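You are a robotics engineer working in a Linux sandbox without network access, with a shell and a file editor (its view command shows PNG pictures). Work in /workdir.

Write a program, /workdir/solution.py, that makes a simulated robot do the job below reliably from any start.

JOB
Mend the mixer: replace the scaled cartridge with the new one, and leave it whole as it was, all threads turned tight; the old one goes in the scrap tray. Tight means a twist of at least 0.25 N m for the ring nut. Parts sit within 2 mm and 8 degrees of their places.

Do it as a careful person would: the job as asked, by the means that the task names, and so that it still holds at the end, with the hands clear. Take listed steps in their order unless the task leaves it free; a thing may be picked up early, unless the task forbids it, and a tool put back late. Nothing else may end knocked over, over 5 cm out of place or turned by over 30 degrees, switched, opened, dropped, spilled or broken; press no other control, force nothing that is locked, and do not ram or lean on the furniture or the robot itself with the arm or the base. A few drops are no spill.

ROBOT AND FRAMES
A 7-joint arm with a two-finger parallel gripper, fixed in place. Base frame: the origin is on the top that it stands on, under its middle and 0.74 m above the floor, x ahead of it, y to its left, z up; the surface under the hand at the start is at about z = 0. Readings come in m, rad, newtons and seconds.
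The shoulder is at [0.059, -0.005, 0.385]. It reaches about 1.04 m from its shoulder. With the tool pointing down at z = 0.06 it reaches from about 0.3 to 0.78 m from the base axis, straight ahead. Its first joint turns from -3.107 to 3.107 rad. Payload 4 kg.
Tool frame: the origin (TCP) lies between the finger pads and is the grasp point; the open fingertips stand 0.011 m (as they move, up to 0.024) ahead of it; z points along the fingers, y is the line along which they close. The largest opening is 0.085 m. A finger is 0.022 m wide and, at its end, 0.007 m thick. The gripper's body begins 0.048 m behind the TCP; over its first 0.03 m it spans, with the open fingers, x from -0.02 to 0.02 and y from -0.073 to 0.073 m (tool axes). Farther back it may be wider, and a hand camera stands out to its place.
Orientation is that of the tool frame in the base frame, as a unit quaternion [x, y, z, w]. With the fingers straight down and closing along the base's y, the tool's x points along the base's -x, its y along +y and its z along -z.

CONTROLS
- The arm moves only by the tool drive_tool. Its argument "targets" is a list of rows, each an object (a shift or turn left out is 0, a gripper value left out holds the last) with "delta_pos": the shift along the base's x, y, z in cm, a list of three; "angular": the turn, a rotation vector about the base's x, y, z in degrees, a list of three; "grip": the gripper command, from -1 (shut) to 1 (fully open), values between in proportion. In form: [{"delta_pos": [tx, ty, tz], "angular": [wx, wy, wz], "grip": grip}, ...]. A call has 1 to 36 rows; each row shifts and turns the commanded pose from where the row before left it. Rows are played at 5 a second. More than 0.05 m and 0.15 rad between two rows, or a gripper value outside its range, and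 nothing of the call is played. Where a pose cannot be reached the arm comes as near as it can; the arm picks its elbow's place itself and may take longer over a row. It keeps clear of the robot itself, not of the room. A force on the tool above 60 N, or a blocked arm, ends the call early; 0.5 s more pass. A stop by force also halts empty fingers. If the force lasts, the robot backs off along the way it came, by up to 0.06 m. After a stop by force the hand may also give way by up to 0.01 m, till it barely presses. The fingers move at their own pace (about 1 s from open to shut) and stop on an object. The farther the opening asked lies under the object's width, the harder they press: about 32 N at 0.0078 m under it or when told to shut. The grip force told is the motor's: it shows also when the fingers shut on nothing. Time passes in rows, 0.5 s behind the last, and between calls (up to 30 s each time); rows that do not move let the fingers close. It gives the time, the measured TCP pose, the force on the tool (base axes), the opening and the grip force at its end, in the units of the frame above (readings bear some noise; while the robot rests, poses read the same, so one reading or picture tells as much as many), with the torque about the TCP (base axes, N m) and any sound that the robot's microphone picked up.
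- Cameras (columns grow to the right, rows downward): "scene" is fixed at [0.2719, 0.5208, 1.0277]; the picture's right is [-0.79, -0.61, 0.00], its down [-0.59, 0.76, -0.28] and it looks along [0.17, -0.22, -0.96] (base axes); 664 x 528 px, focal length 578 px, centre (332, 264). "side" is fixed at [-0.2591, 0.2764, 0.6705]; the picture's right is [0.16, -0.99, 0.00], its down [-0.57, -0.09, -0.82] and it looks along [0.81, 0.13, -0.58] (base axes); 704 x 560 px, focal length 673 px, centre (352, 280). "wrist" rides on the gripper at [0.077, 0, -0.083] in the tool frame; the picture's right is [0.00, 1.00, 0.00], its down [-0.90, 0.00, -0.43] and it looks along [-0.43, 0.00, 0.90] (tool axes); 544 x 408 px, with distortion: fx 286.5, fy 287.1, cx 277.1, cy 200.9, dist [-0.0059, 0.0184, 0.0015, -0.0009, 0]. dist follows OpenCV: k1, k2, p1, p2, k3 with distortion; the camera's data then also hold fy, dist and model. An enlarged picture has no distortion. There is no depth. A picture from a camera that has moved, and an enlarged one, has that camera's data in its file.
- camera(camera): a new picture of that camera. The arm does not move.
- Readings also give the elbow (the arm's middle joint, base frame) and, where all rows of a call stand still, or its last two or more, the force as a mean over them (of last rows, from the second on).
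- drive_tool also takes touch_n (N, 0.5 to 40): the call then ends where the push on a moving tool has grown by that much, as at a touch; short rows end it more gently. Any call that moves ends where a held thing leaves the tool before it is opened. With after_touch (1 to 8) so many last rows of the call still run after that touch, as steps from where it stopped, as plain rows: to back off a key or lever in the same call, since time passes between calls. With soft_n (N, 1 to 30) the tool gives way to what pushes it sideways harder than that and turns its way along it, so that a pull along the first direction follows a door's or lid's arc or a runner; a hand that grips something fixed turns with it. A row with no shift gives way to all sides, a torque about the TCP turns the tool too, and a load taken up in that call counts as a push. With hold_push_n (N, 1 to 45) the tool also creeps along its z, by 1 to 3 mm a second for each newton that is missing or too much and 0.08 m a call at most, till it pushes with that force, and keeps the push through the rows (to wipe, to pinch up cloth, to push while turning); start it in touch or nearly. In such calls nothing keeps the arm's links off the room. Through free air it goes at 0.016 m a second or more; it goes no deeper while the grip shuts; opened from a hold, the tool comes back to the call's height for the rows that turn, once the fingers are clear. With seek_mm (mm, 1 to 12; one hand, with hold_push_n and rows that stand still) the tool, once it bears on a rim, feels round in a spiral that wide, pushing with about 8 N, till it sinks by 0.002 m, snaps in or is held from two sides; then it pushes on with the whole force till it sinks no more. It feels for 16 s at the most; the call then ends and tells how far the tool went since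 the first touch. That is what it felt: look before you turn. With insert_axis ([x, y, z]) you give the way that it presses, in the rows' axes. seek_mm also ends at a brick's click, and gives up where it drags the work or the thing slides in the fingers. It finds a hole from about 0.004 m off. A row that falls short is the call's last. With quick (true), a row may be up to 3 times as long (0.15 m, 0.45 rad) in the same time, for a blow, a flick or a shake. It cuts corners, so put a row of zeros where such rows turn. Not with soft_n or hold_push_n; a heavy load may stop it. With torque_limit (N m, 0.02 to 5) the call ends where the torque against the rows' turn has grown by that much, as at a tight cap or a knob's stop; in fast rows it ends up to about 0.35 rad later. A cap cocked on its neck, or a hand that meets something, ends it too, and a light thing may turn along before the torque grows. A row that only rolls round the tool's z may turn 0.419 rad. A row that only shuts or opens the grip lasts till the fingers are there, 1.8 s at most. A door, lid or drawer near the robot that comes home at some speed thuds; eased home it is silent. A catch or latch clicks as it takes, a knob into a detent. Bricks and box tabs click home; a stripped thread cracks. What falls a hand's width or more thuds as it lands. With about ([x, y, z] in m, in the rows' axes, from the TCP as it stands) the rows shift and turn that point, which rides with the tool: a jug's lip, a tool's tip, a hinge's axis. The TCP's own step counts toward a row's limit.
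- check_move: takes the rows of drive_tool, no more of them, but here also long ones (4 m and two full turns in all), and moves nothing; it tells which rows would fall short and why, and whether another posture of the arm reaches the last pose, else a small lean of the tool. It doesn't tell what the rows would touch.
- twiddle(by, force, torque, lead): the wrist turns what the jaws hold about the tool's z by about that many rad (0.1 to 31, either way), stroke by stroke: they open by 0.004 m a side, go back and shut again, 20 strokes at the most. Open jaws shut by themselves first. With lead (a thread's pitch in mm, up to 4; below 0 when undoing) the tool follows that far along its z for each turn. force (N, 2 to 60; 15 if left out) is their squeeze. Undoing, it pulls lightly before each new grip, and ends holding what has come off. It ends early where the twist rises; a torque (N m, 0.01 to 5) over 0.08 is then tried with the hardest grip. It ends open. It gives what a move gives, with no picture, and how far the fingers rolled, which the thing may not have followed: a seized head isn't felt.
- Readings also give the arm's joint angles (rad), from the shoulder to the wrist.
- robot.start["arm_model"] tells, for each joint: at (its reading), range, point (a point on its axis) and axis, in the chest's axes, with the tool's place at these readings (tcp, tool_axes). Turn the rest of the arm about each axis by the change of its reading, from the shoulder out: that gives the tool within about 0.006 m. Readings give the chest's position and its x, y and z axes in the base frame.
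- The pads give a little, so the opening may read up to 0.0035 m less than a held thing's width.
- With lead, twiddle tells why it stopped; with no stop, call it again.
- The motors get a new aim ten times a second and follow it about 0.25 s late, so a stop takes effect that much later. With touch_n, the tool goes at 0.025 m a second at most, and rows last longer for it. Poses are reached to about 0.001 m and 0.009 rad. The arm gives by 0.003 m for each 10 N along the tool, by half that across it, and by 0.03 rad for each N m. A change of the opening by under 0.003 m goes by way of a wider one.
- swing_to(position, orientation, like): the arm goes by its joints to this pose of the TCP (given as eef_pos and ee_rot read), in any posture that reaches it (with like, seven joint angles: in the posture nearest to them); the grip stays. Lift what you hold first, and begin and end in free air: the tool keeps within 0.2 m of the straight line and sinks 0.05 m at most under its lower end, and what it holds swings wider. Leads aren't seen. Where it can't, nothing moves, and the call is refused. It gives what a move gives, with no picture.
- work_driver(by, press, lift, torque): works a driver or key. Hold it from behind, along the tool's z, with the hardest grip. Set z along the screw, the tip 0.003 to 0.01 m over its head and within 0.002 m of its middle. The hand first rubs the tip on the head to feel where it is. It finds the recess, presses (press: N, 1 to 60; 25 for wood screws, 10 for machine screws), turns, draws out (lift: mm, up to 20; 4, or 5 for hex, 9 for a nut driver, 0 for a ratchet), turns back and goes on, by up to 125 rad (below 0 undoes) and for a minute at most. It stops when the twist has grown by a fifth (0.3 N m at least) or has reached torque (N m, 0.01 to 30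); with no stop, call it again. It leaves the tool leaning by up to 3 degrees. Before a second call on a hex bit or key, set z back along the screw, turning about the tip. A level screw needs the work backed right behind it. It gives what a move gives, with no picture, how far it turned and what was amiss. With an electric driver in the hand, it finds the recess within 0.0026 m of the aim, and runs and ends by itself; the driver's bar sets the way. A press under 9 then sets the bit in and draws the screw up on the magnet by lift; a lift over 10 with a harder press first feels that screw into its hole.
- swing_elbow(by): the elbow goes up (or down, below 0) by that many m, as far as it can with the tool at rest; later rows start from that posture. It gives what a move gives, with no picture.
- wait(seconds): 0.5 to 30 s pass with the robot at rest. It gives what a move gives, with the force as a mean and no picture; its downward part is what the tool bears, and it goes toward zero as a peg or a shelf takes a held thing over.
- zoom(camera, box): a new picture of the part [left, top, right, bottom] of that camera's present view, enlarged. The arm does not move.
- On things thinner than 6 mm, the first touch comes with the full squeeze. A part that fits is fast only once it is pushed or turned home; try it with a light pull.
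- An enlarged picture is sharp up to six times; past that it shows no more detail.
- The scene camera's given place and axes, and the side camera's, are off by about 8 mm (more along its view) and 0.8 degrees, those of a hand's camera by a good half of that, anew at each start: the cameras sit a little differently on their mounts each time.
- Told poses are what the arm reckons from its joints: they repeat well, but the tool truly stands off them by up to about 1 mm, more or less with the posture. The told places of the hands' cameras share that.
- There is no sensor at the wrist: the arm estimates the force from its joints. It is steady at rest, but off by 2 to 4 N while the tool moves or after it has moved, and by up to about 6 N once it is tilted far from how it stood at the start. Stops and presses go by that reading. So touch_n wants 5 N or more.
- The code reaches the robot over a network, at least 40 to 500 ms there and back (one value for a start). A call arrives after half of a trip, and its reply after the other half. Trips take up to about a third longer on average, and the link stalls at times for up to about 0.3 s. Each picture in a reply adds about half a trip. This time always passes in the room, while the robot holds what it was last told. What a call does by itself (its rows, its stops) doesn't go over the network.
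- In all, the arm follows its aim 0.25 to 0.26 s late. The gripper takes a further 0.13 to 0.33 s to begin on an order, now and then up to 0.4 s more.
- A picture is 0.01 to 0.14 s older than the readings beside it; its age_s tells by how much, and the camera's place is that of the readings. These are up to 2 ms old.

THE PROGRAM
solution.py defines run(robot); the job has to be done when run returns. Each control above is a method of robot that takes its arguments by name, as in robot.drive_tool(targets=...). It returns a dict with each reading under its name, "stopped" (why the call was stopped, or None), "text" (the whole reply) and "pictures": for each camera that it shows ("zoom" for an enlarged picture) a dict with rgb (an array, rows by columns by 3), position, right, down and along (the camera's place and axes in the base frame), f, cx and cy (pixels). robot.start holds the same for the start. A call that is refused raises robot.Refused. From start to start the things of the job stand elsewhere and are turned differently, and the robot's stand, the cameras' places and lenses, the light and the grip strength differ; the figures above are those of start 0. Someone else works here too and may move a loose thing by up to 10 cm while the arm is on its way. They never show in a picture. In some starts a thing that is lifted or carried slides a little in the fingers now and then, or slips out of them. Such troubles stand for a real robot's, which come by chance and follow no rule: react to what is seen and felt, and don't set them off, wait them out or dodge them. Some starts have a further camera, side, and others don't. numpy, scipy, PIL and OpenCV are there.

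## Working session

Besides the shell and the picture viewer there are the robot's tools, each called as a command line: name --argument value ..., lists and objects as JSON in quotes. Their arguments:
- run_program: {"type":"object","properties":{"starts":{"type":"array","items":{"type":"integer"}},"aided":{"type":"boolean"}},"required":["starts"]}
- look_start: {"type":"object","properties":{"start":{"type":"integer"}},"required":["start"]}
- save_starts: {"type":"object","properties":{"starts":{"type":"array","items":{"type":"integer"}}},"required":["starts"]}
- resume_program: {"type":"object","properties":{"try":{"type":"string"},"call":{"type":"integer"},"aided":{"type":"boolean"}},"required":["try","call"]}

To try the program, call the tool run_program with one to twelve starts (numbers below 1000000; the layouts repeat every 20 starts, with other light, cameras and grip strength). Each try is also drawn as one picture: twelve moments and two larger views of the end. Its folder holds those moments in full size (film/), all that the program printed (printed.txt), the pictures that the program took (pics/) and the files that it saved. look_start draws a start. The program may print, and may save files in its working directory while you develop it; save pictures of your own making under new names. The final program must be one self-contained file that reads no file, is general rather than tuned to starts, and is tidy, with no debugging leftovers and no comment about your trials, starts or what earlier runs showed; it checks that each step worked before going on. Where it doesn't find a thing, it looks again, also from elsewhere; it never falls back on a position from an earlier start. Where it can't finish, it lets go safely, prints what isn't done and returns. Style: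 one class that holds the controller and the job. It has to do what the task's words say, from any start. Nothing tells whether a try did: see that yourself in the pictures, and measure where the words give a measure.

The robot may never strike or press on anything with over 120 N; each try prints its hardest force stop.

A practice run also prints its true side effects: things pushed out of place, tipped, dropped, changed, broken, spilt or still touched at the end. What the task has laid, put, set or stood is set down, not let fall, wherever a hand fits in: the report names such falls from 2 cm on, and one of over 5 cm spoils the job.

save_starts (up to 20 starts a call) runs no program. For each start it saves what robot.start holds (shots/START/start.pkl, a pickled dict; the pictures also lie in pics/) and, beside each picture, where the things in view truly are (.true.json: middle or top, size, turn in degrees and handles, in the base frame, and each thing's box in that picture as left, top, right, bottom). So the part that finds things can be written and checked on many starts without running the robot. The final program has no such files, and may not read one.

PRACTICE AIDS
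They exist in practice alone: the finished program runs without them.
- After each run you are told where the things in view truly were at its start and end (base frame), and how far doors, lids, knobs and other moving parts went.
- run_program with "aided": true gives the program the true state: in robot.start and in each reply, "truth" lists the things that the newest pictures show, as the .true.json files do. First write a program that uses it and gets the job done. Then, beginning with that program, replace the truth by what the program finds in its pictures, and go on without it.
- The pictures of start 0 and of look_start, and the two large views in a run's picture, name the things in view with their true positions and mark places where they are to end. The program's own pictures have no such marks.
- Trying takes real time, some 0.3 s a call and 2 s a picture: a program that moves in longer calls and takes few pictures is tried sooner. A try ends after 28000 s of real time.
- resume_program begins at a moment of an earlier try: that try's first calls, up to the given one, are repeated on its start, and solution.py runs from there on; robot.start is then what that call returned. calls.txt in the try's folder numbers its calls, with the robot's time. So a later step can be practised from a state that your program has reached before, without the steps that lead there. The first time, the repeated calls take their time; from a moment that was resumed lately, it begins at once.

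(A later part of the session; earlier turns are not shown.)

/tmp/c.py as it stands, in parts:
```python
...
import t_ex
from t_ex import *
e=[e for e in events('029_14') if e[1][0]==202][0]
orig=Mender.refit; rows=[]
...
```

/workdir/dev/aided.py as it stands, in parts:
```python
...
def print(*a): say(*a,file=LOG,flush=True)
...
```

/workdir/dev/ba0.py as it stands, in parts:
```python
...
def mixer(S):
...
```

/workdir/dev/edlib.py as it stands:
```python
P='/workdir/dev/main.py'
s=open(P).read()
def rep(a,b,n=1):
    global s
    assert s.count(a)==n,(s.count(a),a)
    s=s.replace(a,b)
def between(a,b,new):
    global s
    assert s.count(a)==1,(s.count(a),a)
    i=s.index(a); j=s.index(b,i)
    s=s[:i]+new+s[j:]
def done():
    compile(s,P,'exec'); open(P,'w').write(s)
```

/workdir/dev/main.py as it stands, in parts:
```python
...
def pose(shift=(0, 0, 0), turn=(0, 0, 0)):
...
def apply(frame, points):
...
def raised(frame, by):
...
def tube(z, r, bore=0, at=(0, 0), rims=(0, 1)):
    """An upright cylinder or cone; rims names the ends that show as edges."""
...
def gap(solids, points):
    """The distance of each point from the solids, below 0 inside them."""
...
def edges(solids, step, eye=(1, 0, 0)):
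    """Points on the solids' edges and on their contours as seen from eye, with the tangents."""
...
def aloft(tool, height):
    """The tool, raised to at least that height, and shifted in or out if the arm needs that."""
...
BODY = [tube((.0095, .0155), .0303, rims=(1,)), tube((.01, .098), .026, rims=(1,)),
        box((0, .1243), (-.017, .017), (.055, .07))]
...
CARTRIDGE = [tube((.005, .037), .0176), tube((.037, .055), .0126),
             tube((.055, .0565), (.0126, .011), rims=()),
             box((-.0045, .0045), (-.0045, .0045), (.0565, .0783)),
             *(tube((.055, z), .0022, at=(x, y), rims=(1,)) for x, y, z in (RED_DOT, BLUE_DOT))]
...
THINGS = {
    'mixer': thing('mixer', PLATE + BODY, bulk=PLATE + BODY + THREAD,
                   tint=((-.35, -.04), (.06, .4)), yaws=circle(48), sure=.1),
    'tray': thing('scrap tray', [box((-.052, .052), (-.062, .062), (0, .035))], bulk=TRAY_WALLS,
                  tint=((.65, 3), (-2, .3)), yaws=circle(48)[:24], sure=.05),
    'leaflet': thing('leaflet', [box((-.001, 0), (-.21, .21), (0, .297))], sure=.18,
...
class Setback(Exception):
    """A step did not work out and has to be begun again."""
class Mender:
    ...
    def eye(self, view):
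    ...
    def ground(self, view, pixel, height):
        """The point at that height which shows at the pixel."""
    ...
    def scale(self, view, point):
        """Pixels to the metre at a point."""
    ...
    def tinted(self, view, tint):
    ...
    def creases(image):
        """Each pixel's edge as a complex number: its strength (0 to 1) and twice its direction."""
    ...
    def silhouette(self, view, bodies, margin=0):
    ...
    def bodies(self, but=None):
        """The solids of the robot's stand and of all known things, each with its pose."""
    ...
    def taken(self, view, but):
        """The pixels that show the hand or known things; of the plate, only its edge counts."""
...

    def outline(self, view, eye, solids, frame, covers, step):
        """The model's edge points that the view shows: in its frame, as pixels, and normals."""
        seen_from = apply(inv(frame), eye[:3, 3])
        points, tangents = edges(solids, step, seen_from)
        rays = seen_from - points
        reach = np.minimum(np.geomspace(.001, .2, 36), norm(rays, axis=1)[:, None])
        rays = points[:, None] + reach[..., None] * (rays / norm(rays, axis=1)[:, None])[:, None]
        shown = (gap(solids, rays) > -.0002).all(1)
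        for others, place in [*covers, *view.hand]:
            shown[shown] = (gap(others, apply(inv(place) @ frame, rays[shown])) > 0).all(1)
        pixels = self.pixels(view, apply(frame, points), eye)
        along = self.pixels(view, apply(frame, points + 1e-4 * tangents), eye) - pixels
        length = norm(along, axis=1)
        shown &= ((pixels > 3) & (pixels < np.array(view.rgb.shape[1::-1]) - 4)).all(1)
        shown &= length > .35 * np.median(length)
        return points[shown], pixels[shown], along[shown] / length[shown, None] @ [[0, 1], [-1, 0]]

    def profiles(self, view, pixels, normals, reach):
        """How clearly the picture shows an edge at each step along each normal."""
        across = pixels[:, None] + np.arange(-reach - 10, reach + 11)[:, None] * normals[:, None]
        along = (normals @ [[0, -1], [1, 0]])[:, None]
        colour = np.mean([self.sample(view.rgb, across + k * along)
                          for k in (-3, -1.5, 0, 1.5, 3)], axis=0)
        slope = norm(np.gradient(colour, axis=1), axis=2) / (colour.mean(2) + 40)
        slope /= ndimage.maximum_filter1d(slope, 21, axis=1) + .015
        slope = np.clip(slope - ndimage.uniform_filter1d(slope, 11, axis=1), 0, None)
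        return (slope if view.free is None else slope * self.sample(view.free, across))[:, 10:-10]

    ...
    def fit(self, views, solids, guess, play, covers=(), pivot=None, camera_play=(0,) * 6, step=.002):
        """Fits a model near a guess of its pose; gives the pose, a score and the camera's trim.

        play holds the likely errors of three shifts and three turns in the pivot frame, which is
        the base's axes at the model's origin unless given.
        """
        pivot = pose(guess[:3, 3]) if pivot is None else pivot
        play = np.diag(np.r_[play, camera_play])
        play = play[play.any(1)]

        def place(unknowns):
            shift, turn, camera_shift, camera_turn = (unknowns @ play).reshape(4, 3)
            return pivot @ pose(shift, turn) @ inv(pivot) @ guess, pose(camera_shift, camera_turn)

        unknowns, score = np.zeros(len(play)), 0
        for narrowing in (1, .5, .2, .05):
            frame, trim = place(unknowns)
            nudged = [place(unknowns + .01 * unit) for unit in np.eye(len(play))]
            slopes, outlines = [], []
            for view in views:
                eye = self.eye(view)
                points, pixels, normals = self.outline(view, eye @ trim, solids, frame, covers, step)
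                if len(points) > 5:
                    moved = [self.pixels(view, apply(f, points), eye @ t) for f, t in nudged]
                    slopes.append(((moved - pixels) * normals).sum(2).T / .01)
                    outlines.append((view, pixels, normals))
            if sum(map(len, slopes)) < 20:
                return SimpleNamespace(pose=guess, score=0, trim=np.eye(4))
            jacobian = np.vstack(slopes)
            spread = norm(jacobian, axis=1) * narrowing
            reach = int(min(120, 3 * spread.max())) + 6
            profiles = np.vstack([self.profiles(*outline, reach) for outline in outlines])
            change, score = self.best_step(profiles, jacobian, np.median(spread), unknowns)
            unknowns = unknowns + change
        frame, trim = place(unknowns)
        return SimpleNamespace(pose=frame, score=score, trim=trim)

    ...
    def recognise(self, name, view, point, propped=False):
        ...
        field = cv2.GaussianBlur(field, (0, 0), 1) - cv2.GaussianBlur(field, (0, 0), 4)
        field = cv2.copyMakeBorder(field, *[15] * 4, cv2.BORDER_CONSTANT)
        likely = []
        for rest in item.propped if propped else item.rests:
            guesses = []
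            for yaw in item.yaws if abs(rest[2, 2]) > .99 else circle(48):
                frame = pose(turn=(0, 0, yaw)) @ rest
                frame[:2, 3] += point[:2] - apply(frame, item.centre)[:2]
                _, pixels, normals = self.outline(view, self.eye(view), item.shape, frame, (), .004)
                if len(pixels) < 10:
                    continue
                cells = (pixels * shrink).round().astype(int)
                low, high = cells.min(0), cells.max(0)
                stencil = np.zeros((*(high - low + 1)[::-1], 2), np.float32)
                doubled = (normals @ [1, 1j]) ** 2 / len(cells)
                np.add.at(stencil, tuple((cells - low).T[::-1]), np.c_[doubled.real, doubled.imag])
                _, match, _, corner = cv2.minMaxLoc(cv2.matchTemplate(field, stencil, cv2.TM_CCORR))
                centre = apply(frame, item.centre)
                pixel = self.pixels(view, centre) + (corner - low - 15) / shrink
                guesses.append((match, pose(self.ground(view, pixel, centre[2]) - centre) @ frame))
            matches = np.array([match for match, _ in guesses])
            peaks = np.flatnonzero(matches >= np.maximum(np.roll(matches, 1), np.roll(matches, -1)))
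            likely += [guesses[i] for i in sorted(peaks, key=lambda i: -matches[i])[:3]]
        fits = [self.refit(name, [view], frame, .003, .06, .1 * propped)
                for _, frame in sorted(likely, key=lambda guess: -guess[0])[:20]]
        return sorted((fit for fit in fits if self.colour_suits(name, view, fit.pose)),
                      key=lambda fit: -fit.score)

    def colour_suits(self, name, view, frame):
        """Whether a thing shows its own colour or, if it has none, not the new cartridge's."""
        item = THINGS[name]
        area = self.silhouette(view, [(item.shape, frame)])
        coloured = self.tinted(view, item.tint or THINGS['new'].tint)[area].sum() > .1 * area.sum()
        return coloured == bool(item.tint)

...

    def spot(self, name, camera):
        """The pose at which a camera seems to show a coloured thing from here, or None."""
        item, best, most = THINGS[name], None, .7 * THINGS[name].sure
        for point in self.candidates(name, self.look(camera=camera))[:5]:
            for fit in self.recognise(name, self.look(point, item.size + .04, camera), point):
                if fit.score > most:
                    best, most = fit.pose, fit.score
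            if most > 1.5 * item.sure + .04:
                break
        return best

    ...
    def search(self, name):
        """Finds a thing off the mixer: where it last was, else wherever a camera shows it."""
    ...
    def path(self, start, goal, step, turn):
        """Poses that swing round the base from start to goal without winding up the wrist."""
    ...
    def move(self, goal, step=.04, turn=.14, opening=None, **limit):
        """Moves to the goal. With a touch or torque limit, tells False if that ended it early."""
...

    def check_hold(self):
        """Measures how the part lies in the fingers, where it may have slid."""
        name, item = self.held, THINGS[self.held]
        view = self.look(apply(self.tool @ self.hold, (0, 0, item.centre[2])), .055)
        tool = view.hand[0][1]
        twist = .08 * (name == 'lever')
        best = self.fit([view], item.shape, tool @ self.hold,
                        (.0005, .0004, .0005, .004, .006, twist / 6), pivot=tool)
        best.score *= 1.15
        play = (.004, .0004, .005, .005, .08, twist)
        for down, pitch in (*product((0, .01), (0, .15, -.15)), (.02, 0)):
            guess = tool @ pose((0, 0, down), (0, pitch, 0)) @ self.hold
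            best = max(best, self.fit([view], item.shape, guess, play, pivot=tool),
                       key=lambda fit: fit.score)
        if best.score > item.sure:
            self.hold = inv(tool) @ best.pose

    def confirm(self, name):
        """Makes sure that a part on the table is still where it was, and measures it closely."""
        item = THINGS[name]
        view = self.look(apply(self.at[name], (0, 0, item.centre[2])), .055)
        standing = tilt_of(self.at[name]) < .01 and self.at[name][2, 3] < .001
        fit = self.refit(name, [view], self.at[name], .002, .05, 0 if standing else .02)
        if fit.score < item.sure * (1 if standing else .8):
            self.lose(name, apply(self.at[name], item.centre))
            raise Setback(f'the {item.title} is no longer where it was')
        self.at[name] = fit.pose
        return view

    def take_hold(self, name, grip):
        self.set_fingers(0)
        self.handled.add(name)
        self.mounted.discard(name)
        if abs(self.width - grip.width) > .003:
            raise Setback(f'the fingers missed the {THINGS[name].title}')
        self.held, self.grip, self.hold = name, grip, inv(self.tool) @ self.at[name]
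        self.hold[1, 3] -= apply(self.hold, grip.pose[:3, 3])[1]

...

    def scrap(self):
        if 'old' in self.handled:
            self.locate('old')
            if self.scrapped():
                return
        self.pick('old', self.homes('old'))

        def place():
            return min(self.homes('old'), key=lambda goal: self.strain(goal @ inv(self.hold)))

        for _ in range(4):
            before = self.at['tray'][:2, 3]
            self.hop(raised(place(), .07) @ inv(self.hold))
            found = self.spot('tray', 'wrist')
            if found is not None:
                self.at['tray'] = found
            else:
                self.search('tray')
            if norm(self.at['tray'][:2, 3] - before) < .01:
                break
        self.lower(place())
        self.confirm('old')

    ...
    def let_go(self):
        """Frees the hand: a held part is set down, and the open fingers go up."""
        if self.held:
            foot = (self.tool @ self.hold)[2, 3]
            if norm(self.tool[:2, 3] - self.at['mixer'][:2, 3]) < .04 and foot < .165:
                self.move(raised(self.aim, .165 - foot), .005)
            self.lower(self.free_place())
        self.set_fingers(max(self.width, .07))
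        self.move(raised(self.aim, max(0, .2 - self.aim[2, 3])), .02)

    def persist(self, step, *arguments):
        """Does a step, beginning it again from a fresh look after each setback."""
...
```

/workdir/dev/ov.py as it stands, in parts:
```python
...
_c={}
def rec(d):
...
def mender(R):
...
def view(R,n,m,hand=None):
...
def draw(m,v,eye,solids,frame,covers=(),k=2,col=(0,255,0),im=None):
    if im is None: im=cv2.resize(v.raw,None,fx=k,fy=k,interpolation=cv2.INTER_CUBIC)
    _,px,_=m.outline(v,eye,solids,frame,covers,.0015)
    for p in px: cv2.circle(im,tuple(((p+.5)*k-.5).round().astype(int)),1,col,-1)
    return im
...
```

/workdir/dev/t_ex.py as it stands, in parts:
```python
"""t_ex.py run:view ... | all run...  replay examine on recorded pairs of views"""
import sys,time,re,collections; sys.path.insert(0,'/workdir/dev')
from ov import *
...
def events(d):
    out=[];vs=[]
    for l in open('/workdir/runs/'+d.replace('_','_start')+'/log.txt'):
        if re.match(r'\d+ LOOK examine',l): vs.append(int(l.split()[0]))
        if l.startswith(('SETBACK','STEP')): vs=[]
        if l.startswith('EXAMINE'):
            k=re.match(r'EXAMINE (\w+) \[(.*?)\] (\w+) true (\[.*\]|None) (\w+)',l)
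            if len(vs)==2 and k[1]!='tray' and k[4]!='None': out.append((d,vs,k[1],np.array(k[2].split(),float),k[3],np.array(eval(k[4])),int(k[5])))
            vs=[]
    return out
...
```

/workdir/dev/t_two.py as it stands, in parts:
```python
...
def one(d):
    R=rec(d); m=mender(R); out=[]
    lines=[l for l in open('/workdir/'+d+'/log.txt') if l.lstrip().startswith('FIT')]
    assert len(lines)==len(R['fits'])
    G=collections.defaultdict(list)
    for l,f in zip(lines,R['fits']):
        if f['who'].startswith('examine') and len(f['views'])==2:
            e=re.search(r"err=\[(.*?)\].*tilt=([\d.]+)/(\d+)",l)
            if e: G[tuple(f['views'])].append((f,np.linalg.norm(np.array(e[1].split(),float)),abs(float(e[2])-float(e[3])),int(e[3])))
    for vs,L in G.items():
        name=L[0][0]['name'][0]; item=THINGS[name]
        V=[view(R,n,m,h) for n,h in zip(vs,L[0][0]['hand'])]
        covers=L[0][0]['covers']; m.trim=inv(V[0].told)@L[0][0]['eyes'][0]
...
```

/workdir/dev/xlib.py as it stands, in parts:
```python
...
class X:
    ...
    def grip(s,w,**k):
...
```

```bash
cd /workdir; timeout 560 env OMP_NUM_THREADS=1 python dev/t_hem.py 1 100; cat /tmp/tex.out
```

```text
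9 new tilt 90 [0.079 0.01  0.018] turn 0.0105 ->0 clear -0.0046 hind 45.5 out 3.1 cpu 4.5
52 new tilt 90 [ 0.026 -0.044  0.027] NONE cpu 6.5
59 nut tilt 0 [ 0.054 -0.017  0.018] turn 0.0465 ->90 clear -0.0028 hind 44.9 out 3.0 cpu 14.5
77 new tilt 90 [ 0.08  -0.016  0.018] turn 0.0105 ->0 clear -0.0015 hind 44.5 out 3.0 cpu 3.1
Counter({('std', 0.0524, 'up'): 16, ('turn', 0.0465, 'up'): 15, ('turn', 0.0352, 'up'): 15, ('std', 0.0465, 'up'): 14, ('std', 0.047, 'up'): 8, ('turn', 0.047, 'up'): 8, ('turn', 0.0524, 'up'): 5, ('turn', 0.0174, 'up'): 4, ('turn', 0.0105, 'side'): 4, ('turn', 0.0105, 'up'): 3, ('turn', 0.047, 'side'): 2, ('turn', 0.031, 'up'): 2, ('turn', 0.018, 'up'): 1, ('turn', 0.0465, 'side'): 1, ('turn', 0.0524, 'side'): 1})
```

```bash
sleep 420; cat /tmp/tex.out; pgrep -f t_ex.py | wc -l
```

```text
3
```

```bash
cd /workdir && python - <<'E'
import sys; sys.path.insert(0,'/workdir/dev')
from edlib import *
rep("""        self.handled.add(name)
        self.mounted.discard(name)
        if abs(self.width - grip.width) > .003:
            raise Setback(f'the fingers missed the {THINGS[name].title}')
""","""        self.handled.add(name)
        if abs(self.width - grip.width) > .003:
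            raise Setback(f'the fingers missed the {THINGS[name].title}')
        self.mounted.discard(name)
""")
rep("""    def scrap(self):
        if 'old' in self.handled:""","""    def scrap(self):
        if 'tray' not in self.at:
            self.search('tray')
        if 'old' in self.handled:""")
rep("""        self.move(raised(self.aim, max(0, .2 - self.aim[2, 3])), .02)
""","""        self.move(raised(self.aim, max(0, .2 - self.aim[2, 3])), .02)
        self.move(aloft(self.aim, .26))
""")
done()
E
sleep 500; cat /tmp/tex.out; pgrep -f t_ex.py | wc -l
```

```text
Counter({'ok': 103, 'none': 29, 'MISS': 5, 'WRONG': 4})
029_7:624 nut WRONG was=True true tilt 180 err=15.2 tilt=180 [0.22, 0.23] cpu=4
029_7:719 old MISS was=False true tilt 88  [0.13, 0.0, 0.18, 0.07, 0.21, 0.05, 0.13, 0.0, 0.05] cpu=14
029_7:723 old WRONG was=True true tilt 88 err=72.2 tilt=146 [0.11, 0.05, 0.11, 0.21] cpu=14
029_9:304 dome MISS was=True true tilt 90  [0.2, 0.0, 0.2, 0.0, 0.15, 0.07, 0.15, 0.09, 0.14, 0.06, 0.12] cpu=8
029_14:486 old MISS was=False true tilt 90  [0.14, 0.04, 0.12, 0.06, 0.12, 0.08, 0.12, 0.04] cpu=12
029_14:513 old WRONG was=False true tilt 90 err=200.8 tilt=140 [0.22, 0.05, 0.14, 0.12] cpu=12
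025_5:727 nut WRONG was=True true tilt 180 err=43.8 tilt=179 [0.2, 0.21] cpu=9
025_5:842 old MISS was=False true tilt 92  [0.18, 0.08, 0.18, 0.08, 0.09, 0.06, 0.18, 0.07] cpu=13
025_10:304 dome MISS was=False true tilt 0  [] cpu=2
0
```

```bash
cd /workdir && OMP_NUM_THREADS=1 python dev/t_ex.py 029_7:719 029_7:723 029_9:304 029_14:513 025_5:842 025_10:304; grep -E ' none ' /tmp/t_ex.txt | cut -c1-130 | grep -v '\[\]' | head -20
```

```text
029_7:719 old MISS was=False true tilt 88  [0.13, 0.0, 0.18, 0.07, 0.21, 0.05, 0.13, 0.0, 0.05] cpu=14
029_7:723 old WRONG was=True true tilt 88 err=72.2 tilt=146 [0.11, 0.05, 0.11, 0.21] cpu=13
029_9:304 dome MISS was=True true tilt 90  [0.2, 0.0, 0.2, 0.0, 0.15, 0.07, 0.15, 0.09, 0.14, 0.06, 0.12] cpu=8
029_14:513 old WRONG was=False true tilt 90 err=200.8 tilt=140 [0.22, 0.05, 0.14, 0.12] cpu=14
025_5:842 old MISS was=False true tilt 92  [0.18, 0.08, 0.18, 0.08, 0.09, 0.06, 0.18, 0.07] cpu=13
025_10:304 dome MISS was=False true tilt 0  [] cpu=2
029_7:168 lever none was=True true tilt 90  [0.0, 0.0, 0.1, 0.18, 0.06, 0.17, 0.06] cpu=27
029_7:711 old none was=False true tilt 88  [0.2, 0.06, 0.18, 0.05, 0.05, 0.06, 0.18, 0.05] cpu=14
029_14:603 old none was=False true tilt 90  [0.08, 0.15, 0.04, 0.13, 0.05, 0.06, 0.12, 0.08, 0.11, 0.08] cpu=13
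025_5:347 lever none was=False true tilt 14  [0.15, 0.0, 0.15, 0.0, 0.04, 0.1] cpu=22
025_5:360 lever none was=False true tilt 14  [0.14, 0.07, 0.09, 0.16, 0.08, 0.05] cpu=24
025_5:846 old none was=False true tilt 92  [0.18, 0.06, 0.07, 0.15, 0.09, 0.07, 0.08, 0.17, 0.06] cpu=14
025_5:858 old none was=False true tilt 92  [0.09, 0.04, 0.08, 0.17, 0.06, 0.1, 0.05] cpu=13
025_5:862 old none was=False true tilt 92  [0.0, 0.0, 0.09, 0.07] cpu=13
025_5:874 old none was=True true tilt 92  [0.2, 0.09, 0.07, 0.2, 0.09, 0.07, 0.06] cpu=9
025_5:926 old none was=False true tilt 92  [0.08, 0.17, 0.08, 0.15, 0.08, 0.14, 0.08, 0.09, 0.09] cpu=14
025_14:270 dome none was=False true tilt 180  [0.1, 0.11, 0.11, 0.11] cpu=7
025_14:331 dome none was=False true tilt 180  [0.17, 0.0, 0.15, 0.0, 0.14, 0.0, 0.17, 0.0, 0.14, 0.0, 0.13] cpu=6
025_10:218 lever none was=False true tilt 90  [0.03, 0.12, 0.14, 0.05] cpu=22
025_10:325 dome none was=False true tilt 0  [0.17, 0.07, 0.19, 0.07, 0.16, 0.07, 0.08, 0.18, 0.07, 0.18, 0.07] cpu=12
025_10:637 old none was=False true tilt 0  [0.11, 0.1, 0.0, 0.1, 0.04, 0.11, 0.11] cpu=11
025_10:680 old none was=False true tilt 4  [0.11, 0.04, 0.03, 0.11, 0.06, 0.07, 0.04] cpu=11
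```

View /workdir/pics/o.png

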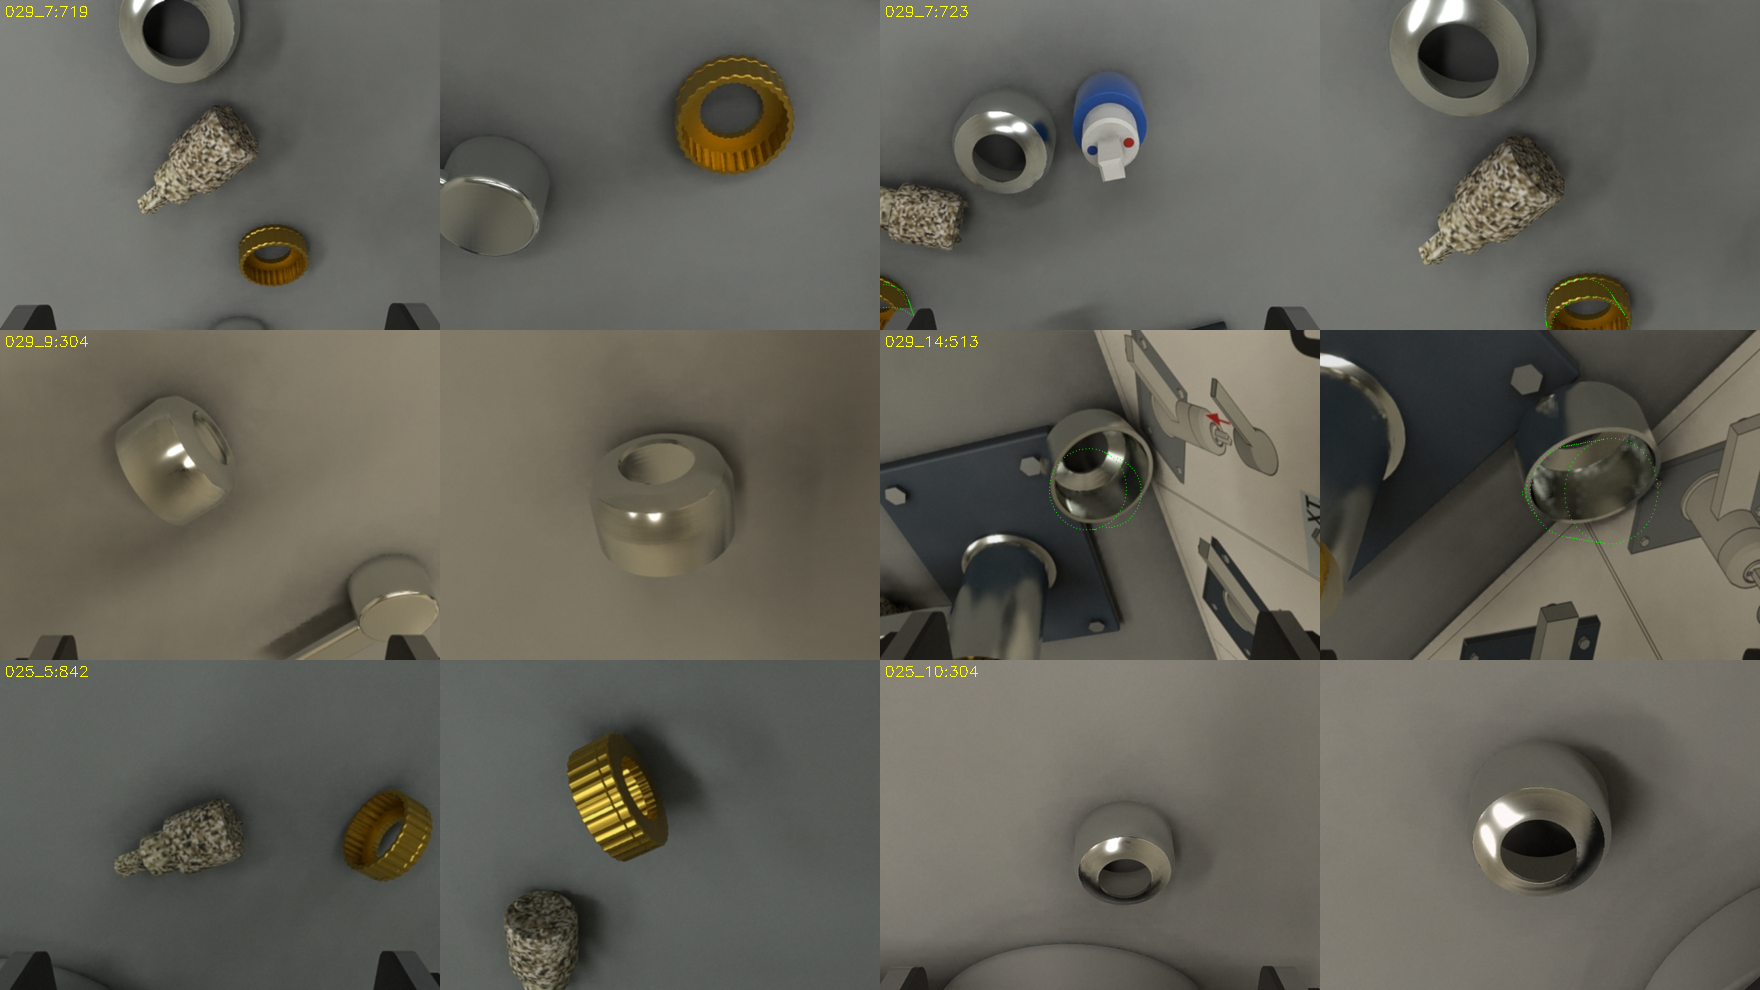

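```bash
cd /workdir && sed -i "s/e=\[e for e in events('029_14') if e\[1\]\[0\]==202\]\[0\]/e=[e for e in events(sys.argv[1]) if e[1][0]==int(sys.argv[2])][0]/; s/for key in .*/for key in (e[1][:1],e[1][1:],e[1]):/; /pstats.Stats/d" /tmp/c.py && OMP_NUM_THREADS=1 python /tmp/c.py 029_9 304 | cut -c1-150
cat > /tmp/d.py <<'E'
import sys,re,glob; sys.path.insert(0,'/workdir/dev')
from ov import *
import ov
T=[];F=[]
for d in sorted(glob.glob('runs/02[589]_start*')):
    R=rec(d); m=mender(R); lines=[l for l in open(d+'/log.txt') if l.lstrip().startswith('FIT')]; seen=set()
    for l,f in sorted(zip(lines,R['fits']),key=lambda x:-x[1]['score']):
        e=re.search(r"err=\[(.*?)\]",l)
        if f['name']!=['old'] or not e or len(f['views'])>1 or f['score']<.08 or 'check_hold' in l: continue
        good=norm(np.array(e[1].split(),float))<4; bad=norm(np.array(e[1].split(),float))>50
        if (f['views'][0],good) in seen or not(good or bad): continue
        seen.add((f['views'][0],good))
        v=view(R,f['views'][0],m); m.trim=inv(v.told)@f['eyes'][0]
        area=m.silhouette(v,[(CARTRIDGE,f['pose'])])
        c=m.creases(v.rgb); s=.002*m.scale(v,f['pose'][:3,3])
        iso=cv2.GaussianBlur(np.abs(c).astype(np.float32),(0,0),s)-np.hypot(*[cv2.GaussianBlur(x.astype(np.float32),(0,0),s) for x in (c.real,c.imag)])
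        if area.sum()>50: (T if good else F).append((round(float(np.abs(c)[area].mean()),2),round(float(np.median(iso[area])),2),d[5:].replace('start','')+':'+str(v.n)))
    ov._c.clear()
print(len(T),sorted(T)[:6],'\n',sorted(T,key=lambda x:x[1])[:6]); print(len(F),sorted(F)[-6:],'\n',sorted(F,key=lambda x:x[1])[-8:])
E
OMP_NUM_THREADS=1 python /tmp/d.py
```

```text
('MISS', '029_9:304 dome MISS was=True true tilt 90  [0.2, 0.0, 0.2, 0.0, 0.15, 0.07, 0.15, 0.09, 0.14, 0.06, 0.12] cpu=9')
[304] 0 0.204 [ -17.  -107.6    3. ] 137 [-0.11  0.68 -0.73]
[304] 0 0.204 [ -17.  -107.6    3. ] 137 [-0.11  0.68 -0.73]
[304] 0.1 0.2 [ -17.  -107.6    3. ] 137 [-0.11  0.68 -0.73]
[304] 0 0.154 [-7.4  3.4  7.8] 63 [-0.88  0.16  0.45]
[304] 0 0.153 [-10.6   1.5   1.7] 65 [-0.89  0.18  0.43]
[304] 0.1 0.148 [-10.6   1.5   1.7] 65 [-0.89  0.18  0.43]
[304] 0 0.138 [-4.2  8.8  6.3] 60 [-0.75  0.44  0.5 ]
[306] 0 0.086 [-7.4  3.4  7.8] 63 [-0.88  0.16  0.45]
[306] 0 0.067 [-13.3   3.3   1.7] 65 [-0.89  0.17  0.43]
[306] 0 0.065 [-7.1  9.3  6.3] 60 [-0.75  0.44  0.5 ]
[306] 0 0.0 [ -17.  -107.6    3. ] 137 [-0.11  0.68 -0.73]
[306] 0 0.0 [ -17.  -107.6    3. ] 137 [-0.11  0.68 -0.73]
[304, 306] 0 0.204 [ -17.  -107.6    3. ] 137 [-0.11  0.68 -0.73]
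[304, 306] 0.1 0.204 [ -17.  -107.6    3. ] 137 [-0.11  0.68 -0.73]
[304, 306] 0.1 0.114 [-7.4  3.4  7.8] 63 [-0.88  0.16  0.45]
[304, 306] 0.1 0.099 [-1.4 10.3 12.1] 60 [-0.76  0.41  0.51]
[304, 306] 0 0.096 [-10.6   1.5   1.7] 65 [-0.89  0.18  0.43]
[304, 306] 0.1 0.089 [2.6 7.8 3.5] 84 [0.26 0.96 0.1 ]
[304, 306] 0 0.083 [-4.2  8.8  6.3] 60 [-0.75  0.44  0.5 ]
130 [(0.35, 0.06, '029_14:488'), (0.35, 0.06, '029_14:507'), (0.35, 0.06, '029_14:567'), (0.59, 0.6, '025_8:439'), (0.63, 0.31, '025_10:613'), (0.7, 0.45, '025_14:484')] 
 [(0.35, 0.06, '029_14:488'), (0.35, 0.06, '029_14:507'), (0.35, 0.06, '029_14:567'), (0.63, 0.31, '025_10:613'), (0.7, 0.45, '025_14:484'), (0.76, 0.5, '025_9:302')]
39 [(0.57, 0.18, '025_5:876'), (0.59, 0.44, '025_5:891'), (0.6, 0.19, '025_5:934'), (0.61, 0.43, '025_5:846'), (0.62, 0.54, '025_5:844'), (0.65, 0.25, '025_5:929')] 
 [(0.53, 0.23, '025_5:860'), (0.53, 0.24, '029_14:513'), (0.52, 0.24, '029_14:573'), (0.65, 0.25, '025_5:929'), (0.54, 0.26, '025_5:848'), (0.61, 0.43, '025_5:846'), (0.59, 0.44, '025_5:891'), (0.62, 0.54, '025_5:844')]
```

```bash
cd /workdir && python - <<'E'
import sys; sys.path.insert(0,'/workdir/dev')
from edlib import *
between("""    def outline(self""","""    def profiles(self""","""    def outline(self, view, eye, solids, frame, covers, step):
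        \"\"\"The model's edge points that show: in its frame, as pixels, their normals, their share.\"\"\"
        seen_from = apply(inv(frame), eye[:3, 3])
        points, tangents = edges(solids, step, seen_from)
        pixels = self.pixels(view, apply(frame, points), eye)
        along = self.pixels(view, apply(frame, points + 1e-4 * tangents), eye) - pixels
        length = norm(along, axis=1)
        rays = seen_from - points
        reach = np.minimum(np.geomspace(.001, .2, 36), norm(rays, axis=1)[:, None])
        rays = points[:, None] + reach[..., None] * (rays / norm(rays, axis=1)[:, None])[:, None]
        facing = (gap(solids, rays) > -.0002).all(1) & (length > .35 * np.median(length))
        shown = facing & ((pixels > 3) & (pixels < np.array(view.rgb.shape[1::-1]) - 4)).all(1)
        for others, place in [*covers, *view.hand]:
            shown[shown] = (gap(others, apply(inv(place) @ frame, rays[shown])) > 0).all(1)
        normals = along[shown] / length[shown, None] @ [[0, 1], [-1, 0]]
        return points[shown], pixels[shown], normals, shown.sum() / max(1, facing.sum())

""")
rep("""            slopes, outlines = [], []
""","""            slopes, outlines, shown = [], [], 0
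""")
rep("""                points, pixels, normals = self.outline(view, eye @ trim, solids, frame, covers, step)
""","""                points, pixels, normals, share = self.outline(view, eye @ trim, solids, frame,
                                                              covers, step)
                shown += share / len(views)
""")
rep("return SimpleNamespace(pose=guess, score=0, trim=np.eye(4))","return SimpleNamespace(pose=guess, score=0, shown=0, trim=np.eye(4))")
rep("return SimpleNamespace(pose=frame, score=score, trim=trim)","return SimpleNamespace(pose=frame, score=score, shown=shown, trim=trim)")
rep("""Fits a model near a guess of its pose; gives the pose, a score and the camera's trim.

""","""Fits a model near a guess of its pose.

        Gives the pose, a score, the share of the outline that is shown, and the camera's trim.
""")
rep("_, pixels, normals = self.outline(view, self.eye(view), item.shape, frame, (), .004)","pixels, normals = self.outline(view, self.eye(view), item.shape, frame, (), .004)[1:3]")
between("""    def colour_suits(self""","""    def spot(self""","""    def surface_suits(self, name, view, frame):
        \"\"\"Whether a thing shows its own colour, or the speckles of scale, or else neither.\"\"\"
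        item = THINGS[name]
        area = self.silhouette(view, [(item.shape, frame)])
        if name == 'old':
            creases, width = self.creases(view.rgb), .002 * self.scale(view, frame[:3, 3])
            mean = [ndimage.gaussian_filter(c, width) for c in (abs(creases), creases.real, creases.imag)]
            return (mean[0] - np.hypot(*mean[1:]) > .3)[area].sum() > .35 * area.sum()
        coloured = self.tinted(view, item.tint or THINGS['new'].tint)[area].sum() > .1 * area.sum()
        return coloured == bool(item.tint)

    def refit(self, name, views, guess, shift, turn, rocking=0, shown=.6):
        \"\"\"Fits a thing near the guess; it counts less if hidden, and not if inside the mixer.\"\"\"
        item = THINGS[name]
        fit = self.fit(views, item.shape, guess, (shift, shift, .05 * rocking, rocking, rocking, turn),
                       self.bodies(but=name), pose(apply(guess, item.centre)),
                       step=max(.002, item.size / 25))
        fit.score *= min(1, fit.shown / shown)
        if 'mixer' in self.at:
            fit.score *= gap(BODY, apply(inv(self.at['mixer']) @ fit.pose, item.points)).min() > -.006
        return fit

""")
rep("self.colour_suits(","self.surface_suits(")
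rep("self.refit(name, [view], self.at[name], .002, .05, 0 if standing else .02)","self.refit(name, [view], self.at[name], .002, .05, 0 if standing else .02, shown=.25)")
rep("""                guesses.append((match, pose(self.ground(view, pixel, centre[2]) - centre) @ frame))
""","""                shift = self.ground(view, pixel, centre[2]) - centre
                guesses.append((match, pose(shift) @ frame))
""")
done()
E
sed -i 's/_,px,_=m.outline(v,eye,solids,frame,covers,.0015)/px=m.outline(v,eye,solids,frame,covers,.0015)[1]/' dev/ov.py; grep -n -A42 'def recognise' dev/main.py
```

```text
546:    def recognise(self, name, view, point, propped=False):
547-        """Fits of the thing to an enlarged view, in the ways that it may lie; the best first."""
548-        item = THINGS[name]
549-        shrink = min(1, 1 / (.0013 * self.scale(view, point)))
550-        taken = self.taken(view, name)
551-        view.free = 1 - .5 * taken.astype(np.float32)
552-        creases = self.creases(view.rgb)
553-        if item.tint:
554-            creases += self.creases(20 * cv2.GaussianBlur(self.tinted(view, item.tint), (0, 0), 1.5))
555-        field = (np.dstack([creases.real, creases.imag]) * ~taken[..., None]).astype(np.float32)
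556-        field = cv2.resize(field, None, fx=shrink, fy=shrink, interpolation=cv2.INTER_AREA)
557-        field = cv2.GaussianBlur(field, (0, 0), 1) - cv2.GaussianBlur(field, (0, 0), 4)
558-        field = cv2.copyMakeBorder(field, *[15] * 4, cv2.BORDER_CONSTANT)
559-        likely = []
560-        for rest in item.propped if propped else item.rests:
561-            guesses = []
562-            for yaw in item.yaws if abs(rest[2, 2]) > .99 else circle(48):
563-                frame = pose(turn=(0, 0, yaw)) @ rest
564-                frame[:2, 3] += point[:2] - apply(frame, item.centre)[:2]
565-                pixels, normals = self.outline(view, self.eye(view), item.shape, frame, (), .004)[1:3]
566-                if len(pixels) < 10:
567-                    continue
568-                cells = (pixels * shrink).round().astype(int)
569-                low, high = cells.min(0), cells.max(0)
570-                stencil = np.zeros((*(high - low + 1)[::-1], 2), np.float32)
571-                doubled = (normals @ [1, 1j]) ** 2 / len(cells)
572-                np.add.at(stencil, tuple((cells - low).T[::-1]), np.c_[doubled.real, doubled.imag])
573-                _, match, _, corner = cv2.minMaxLoc(cv2.matchTemplate(field, stencil, cv2.TM_CCORR))
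574-                centre = apply(frame, item.centre)
575-                pixel = self.pixels(view, centre) + (corner - low - 15) / shrink
576-                shift = self.ground(view, pixel, centre[2]) - centre
577-                guesses.append((match, pose(shift) @ frame))
578-            matches = np.array([match for match, _ in guesses])
579-            peaks = np.flatnonzero(matches >= np.maximum(np.roll(matches, 1), np.roll(matches, -1)))
580-            likely += [guesses[i] for i in sorted(peaks, key=lambda i: -matches[i])[:3]]
581-        fits = [self.refit(name, [view], frame, .003, .06, .1 * propped)
582-                for _, frame in sorted(likely, key=lambda guess: -guess[0])[:20]]
583-        return sorted((fit for fit in fits if self.surface_suits(name, view, fit.pose)),
584-                      key=lambda fit: -fit.score)
585-
586-    def surface_suits(self, name, view, frame):
587-        """Whether a thing shows its own colour, or the speckles of scale, or else neither."""
588-        item = THINGS[name]
```

```bash
cd /workdir && python - <<'E'
import sys; sys.path.insert(0,'/workdir/dev')
from edlib import *
rep("""        field = (np.dstack([creases.real, creases.imag]) * ~taken[..., None]).astype(np.float32)
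""","""        creases *= self.silhouette(view, [([tube((0, .02), 2 * item.size + .02)], pose(point))]) & ~taken
        field = np.dstack([creases.real, creases.imag]).astype(np.float32)
""")
rep("""                shift = self.ground(view, pixel, centre[2]) - centre
                guesses.append((match, pose(shift) @ frame))
""","""                guesses.append((match, pose(self.ground(view, pixel, centre[2]) - centre) @ frame))
""")
done()
E
OMP_NUM_THREADS=1 python dev/t_ex.py 029_7:719 029_7:723 029_9:304 029_14:513 025_5:842 029_14:202 029_8:42 025_8:437 025_5:934; grep -n "def silhouette" -A12 dev/main.py
```

```text
029_7:719 old MISS was=False true tilt 88  [] cpu=1
029_7:723 old ok was=True true tilt 88 err=2.0 tilt=90 [0.04, 0.04, 0.12, 0.13] cpu=13
029_9:304 dome ok was=True true tilt 90 err=1.0 tilt=90 [0.21, 0.24] cpu=8
029_14:513 old WRONG was=False true tilt 90 err=200.8 tilt=140 [0.22, 0.05, 0.14, 0.12] cpu=14
025_5:842 old WRONG was=False true tilt 92 err=0.9 tilt=100 [0.16, 0.12] cpu=14
029_14:202 dome ok was=False true tilt 161 err=0.8 tilt=160 [0.16, 0.13, 0.16, 0.12, 0.15, 0.16] cpu=13
029_8:42 new ok was=False true tilt 16 err=2.5 tilt=16 [0.23, 0.23] cpu=12
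025_8:437 old WRONG was=True true tilt 92 err=24.5 tilt=47 [0.14, 0.1, 0.19, 0.09, 0.12, 0.13] cpu=14
025_5:934 old ok was=True true tilt 92 err=1.9 tilt=90 [0.16, 0.12] cpu=14
376:    def silhouette(self, view, bodies, margin=0):
377-        mask = np.zeros(view.rgb.shape[:2], np.uint8)
378-        for solids, frame in bodies:
379-            for solid in solids:
380-                points = apply(frame, edges([solid], .004)[0])
381-                points = points[apply(inv(self.eye(view)), points)[:, 2] > .025]
382-                if len(points):
383-                    hull = cv2.convexHull(self.pixels(view, points).astype(np.int32))
384-                    cv2.fillConvexPoly(mask, hull, 1)
385-        return cv2.dilate(mask, np.ones((2 * margin + 1,) * 2, np.uint8)) > 0
386-
387-    def bodies(self, but=None):
388-        """The solids of the robot's stand and of all known things, each with its pose."""
```

```bash
cd /workdir; ls; ls dev; wc -l dev/main.py
```

```text
dev
mont.py
pics
runs
shots
solution.py
start0
aided.py
ba0.py
best.py
build.sh
cal.pkl
drop.py
e1.py
e2.py
e3.py
e4.py
e5.py
e6.py
e7.py
e8.py
edlib.py
exstat.py
head.py
hist.py
main.py
main_v1.py
main_v2.py
main_v3.py
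main_v4.py
models.py
ov.py
seg.sh
sheet.py
sq.sh
stats.py
t_cal.py
t_cand.py
t_cart.py
t_cart2.py
t_ex.py
t_geo.py
t_hand.py
t_hem.py
t_hold.py
t_ins.py
t_lev.py
t_ov.py
t_plan.py
t_rec.py
t_rz.py
t_scene.py
t_set.py
t_tri.py
t_tune.py
t_two.py
t_why.py
t_yz.py
tail.py
two.py
vis.py
xlib.py
1449 dev/main.py
```

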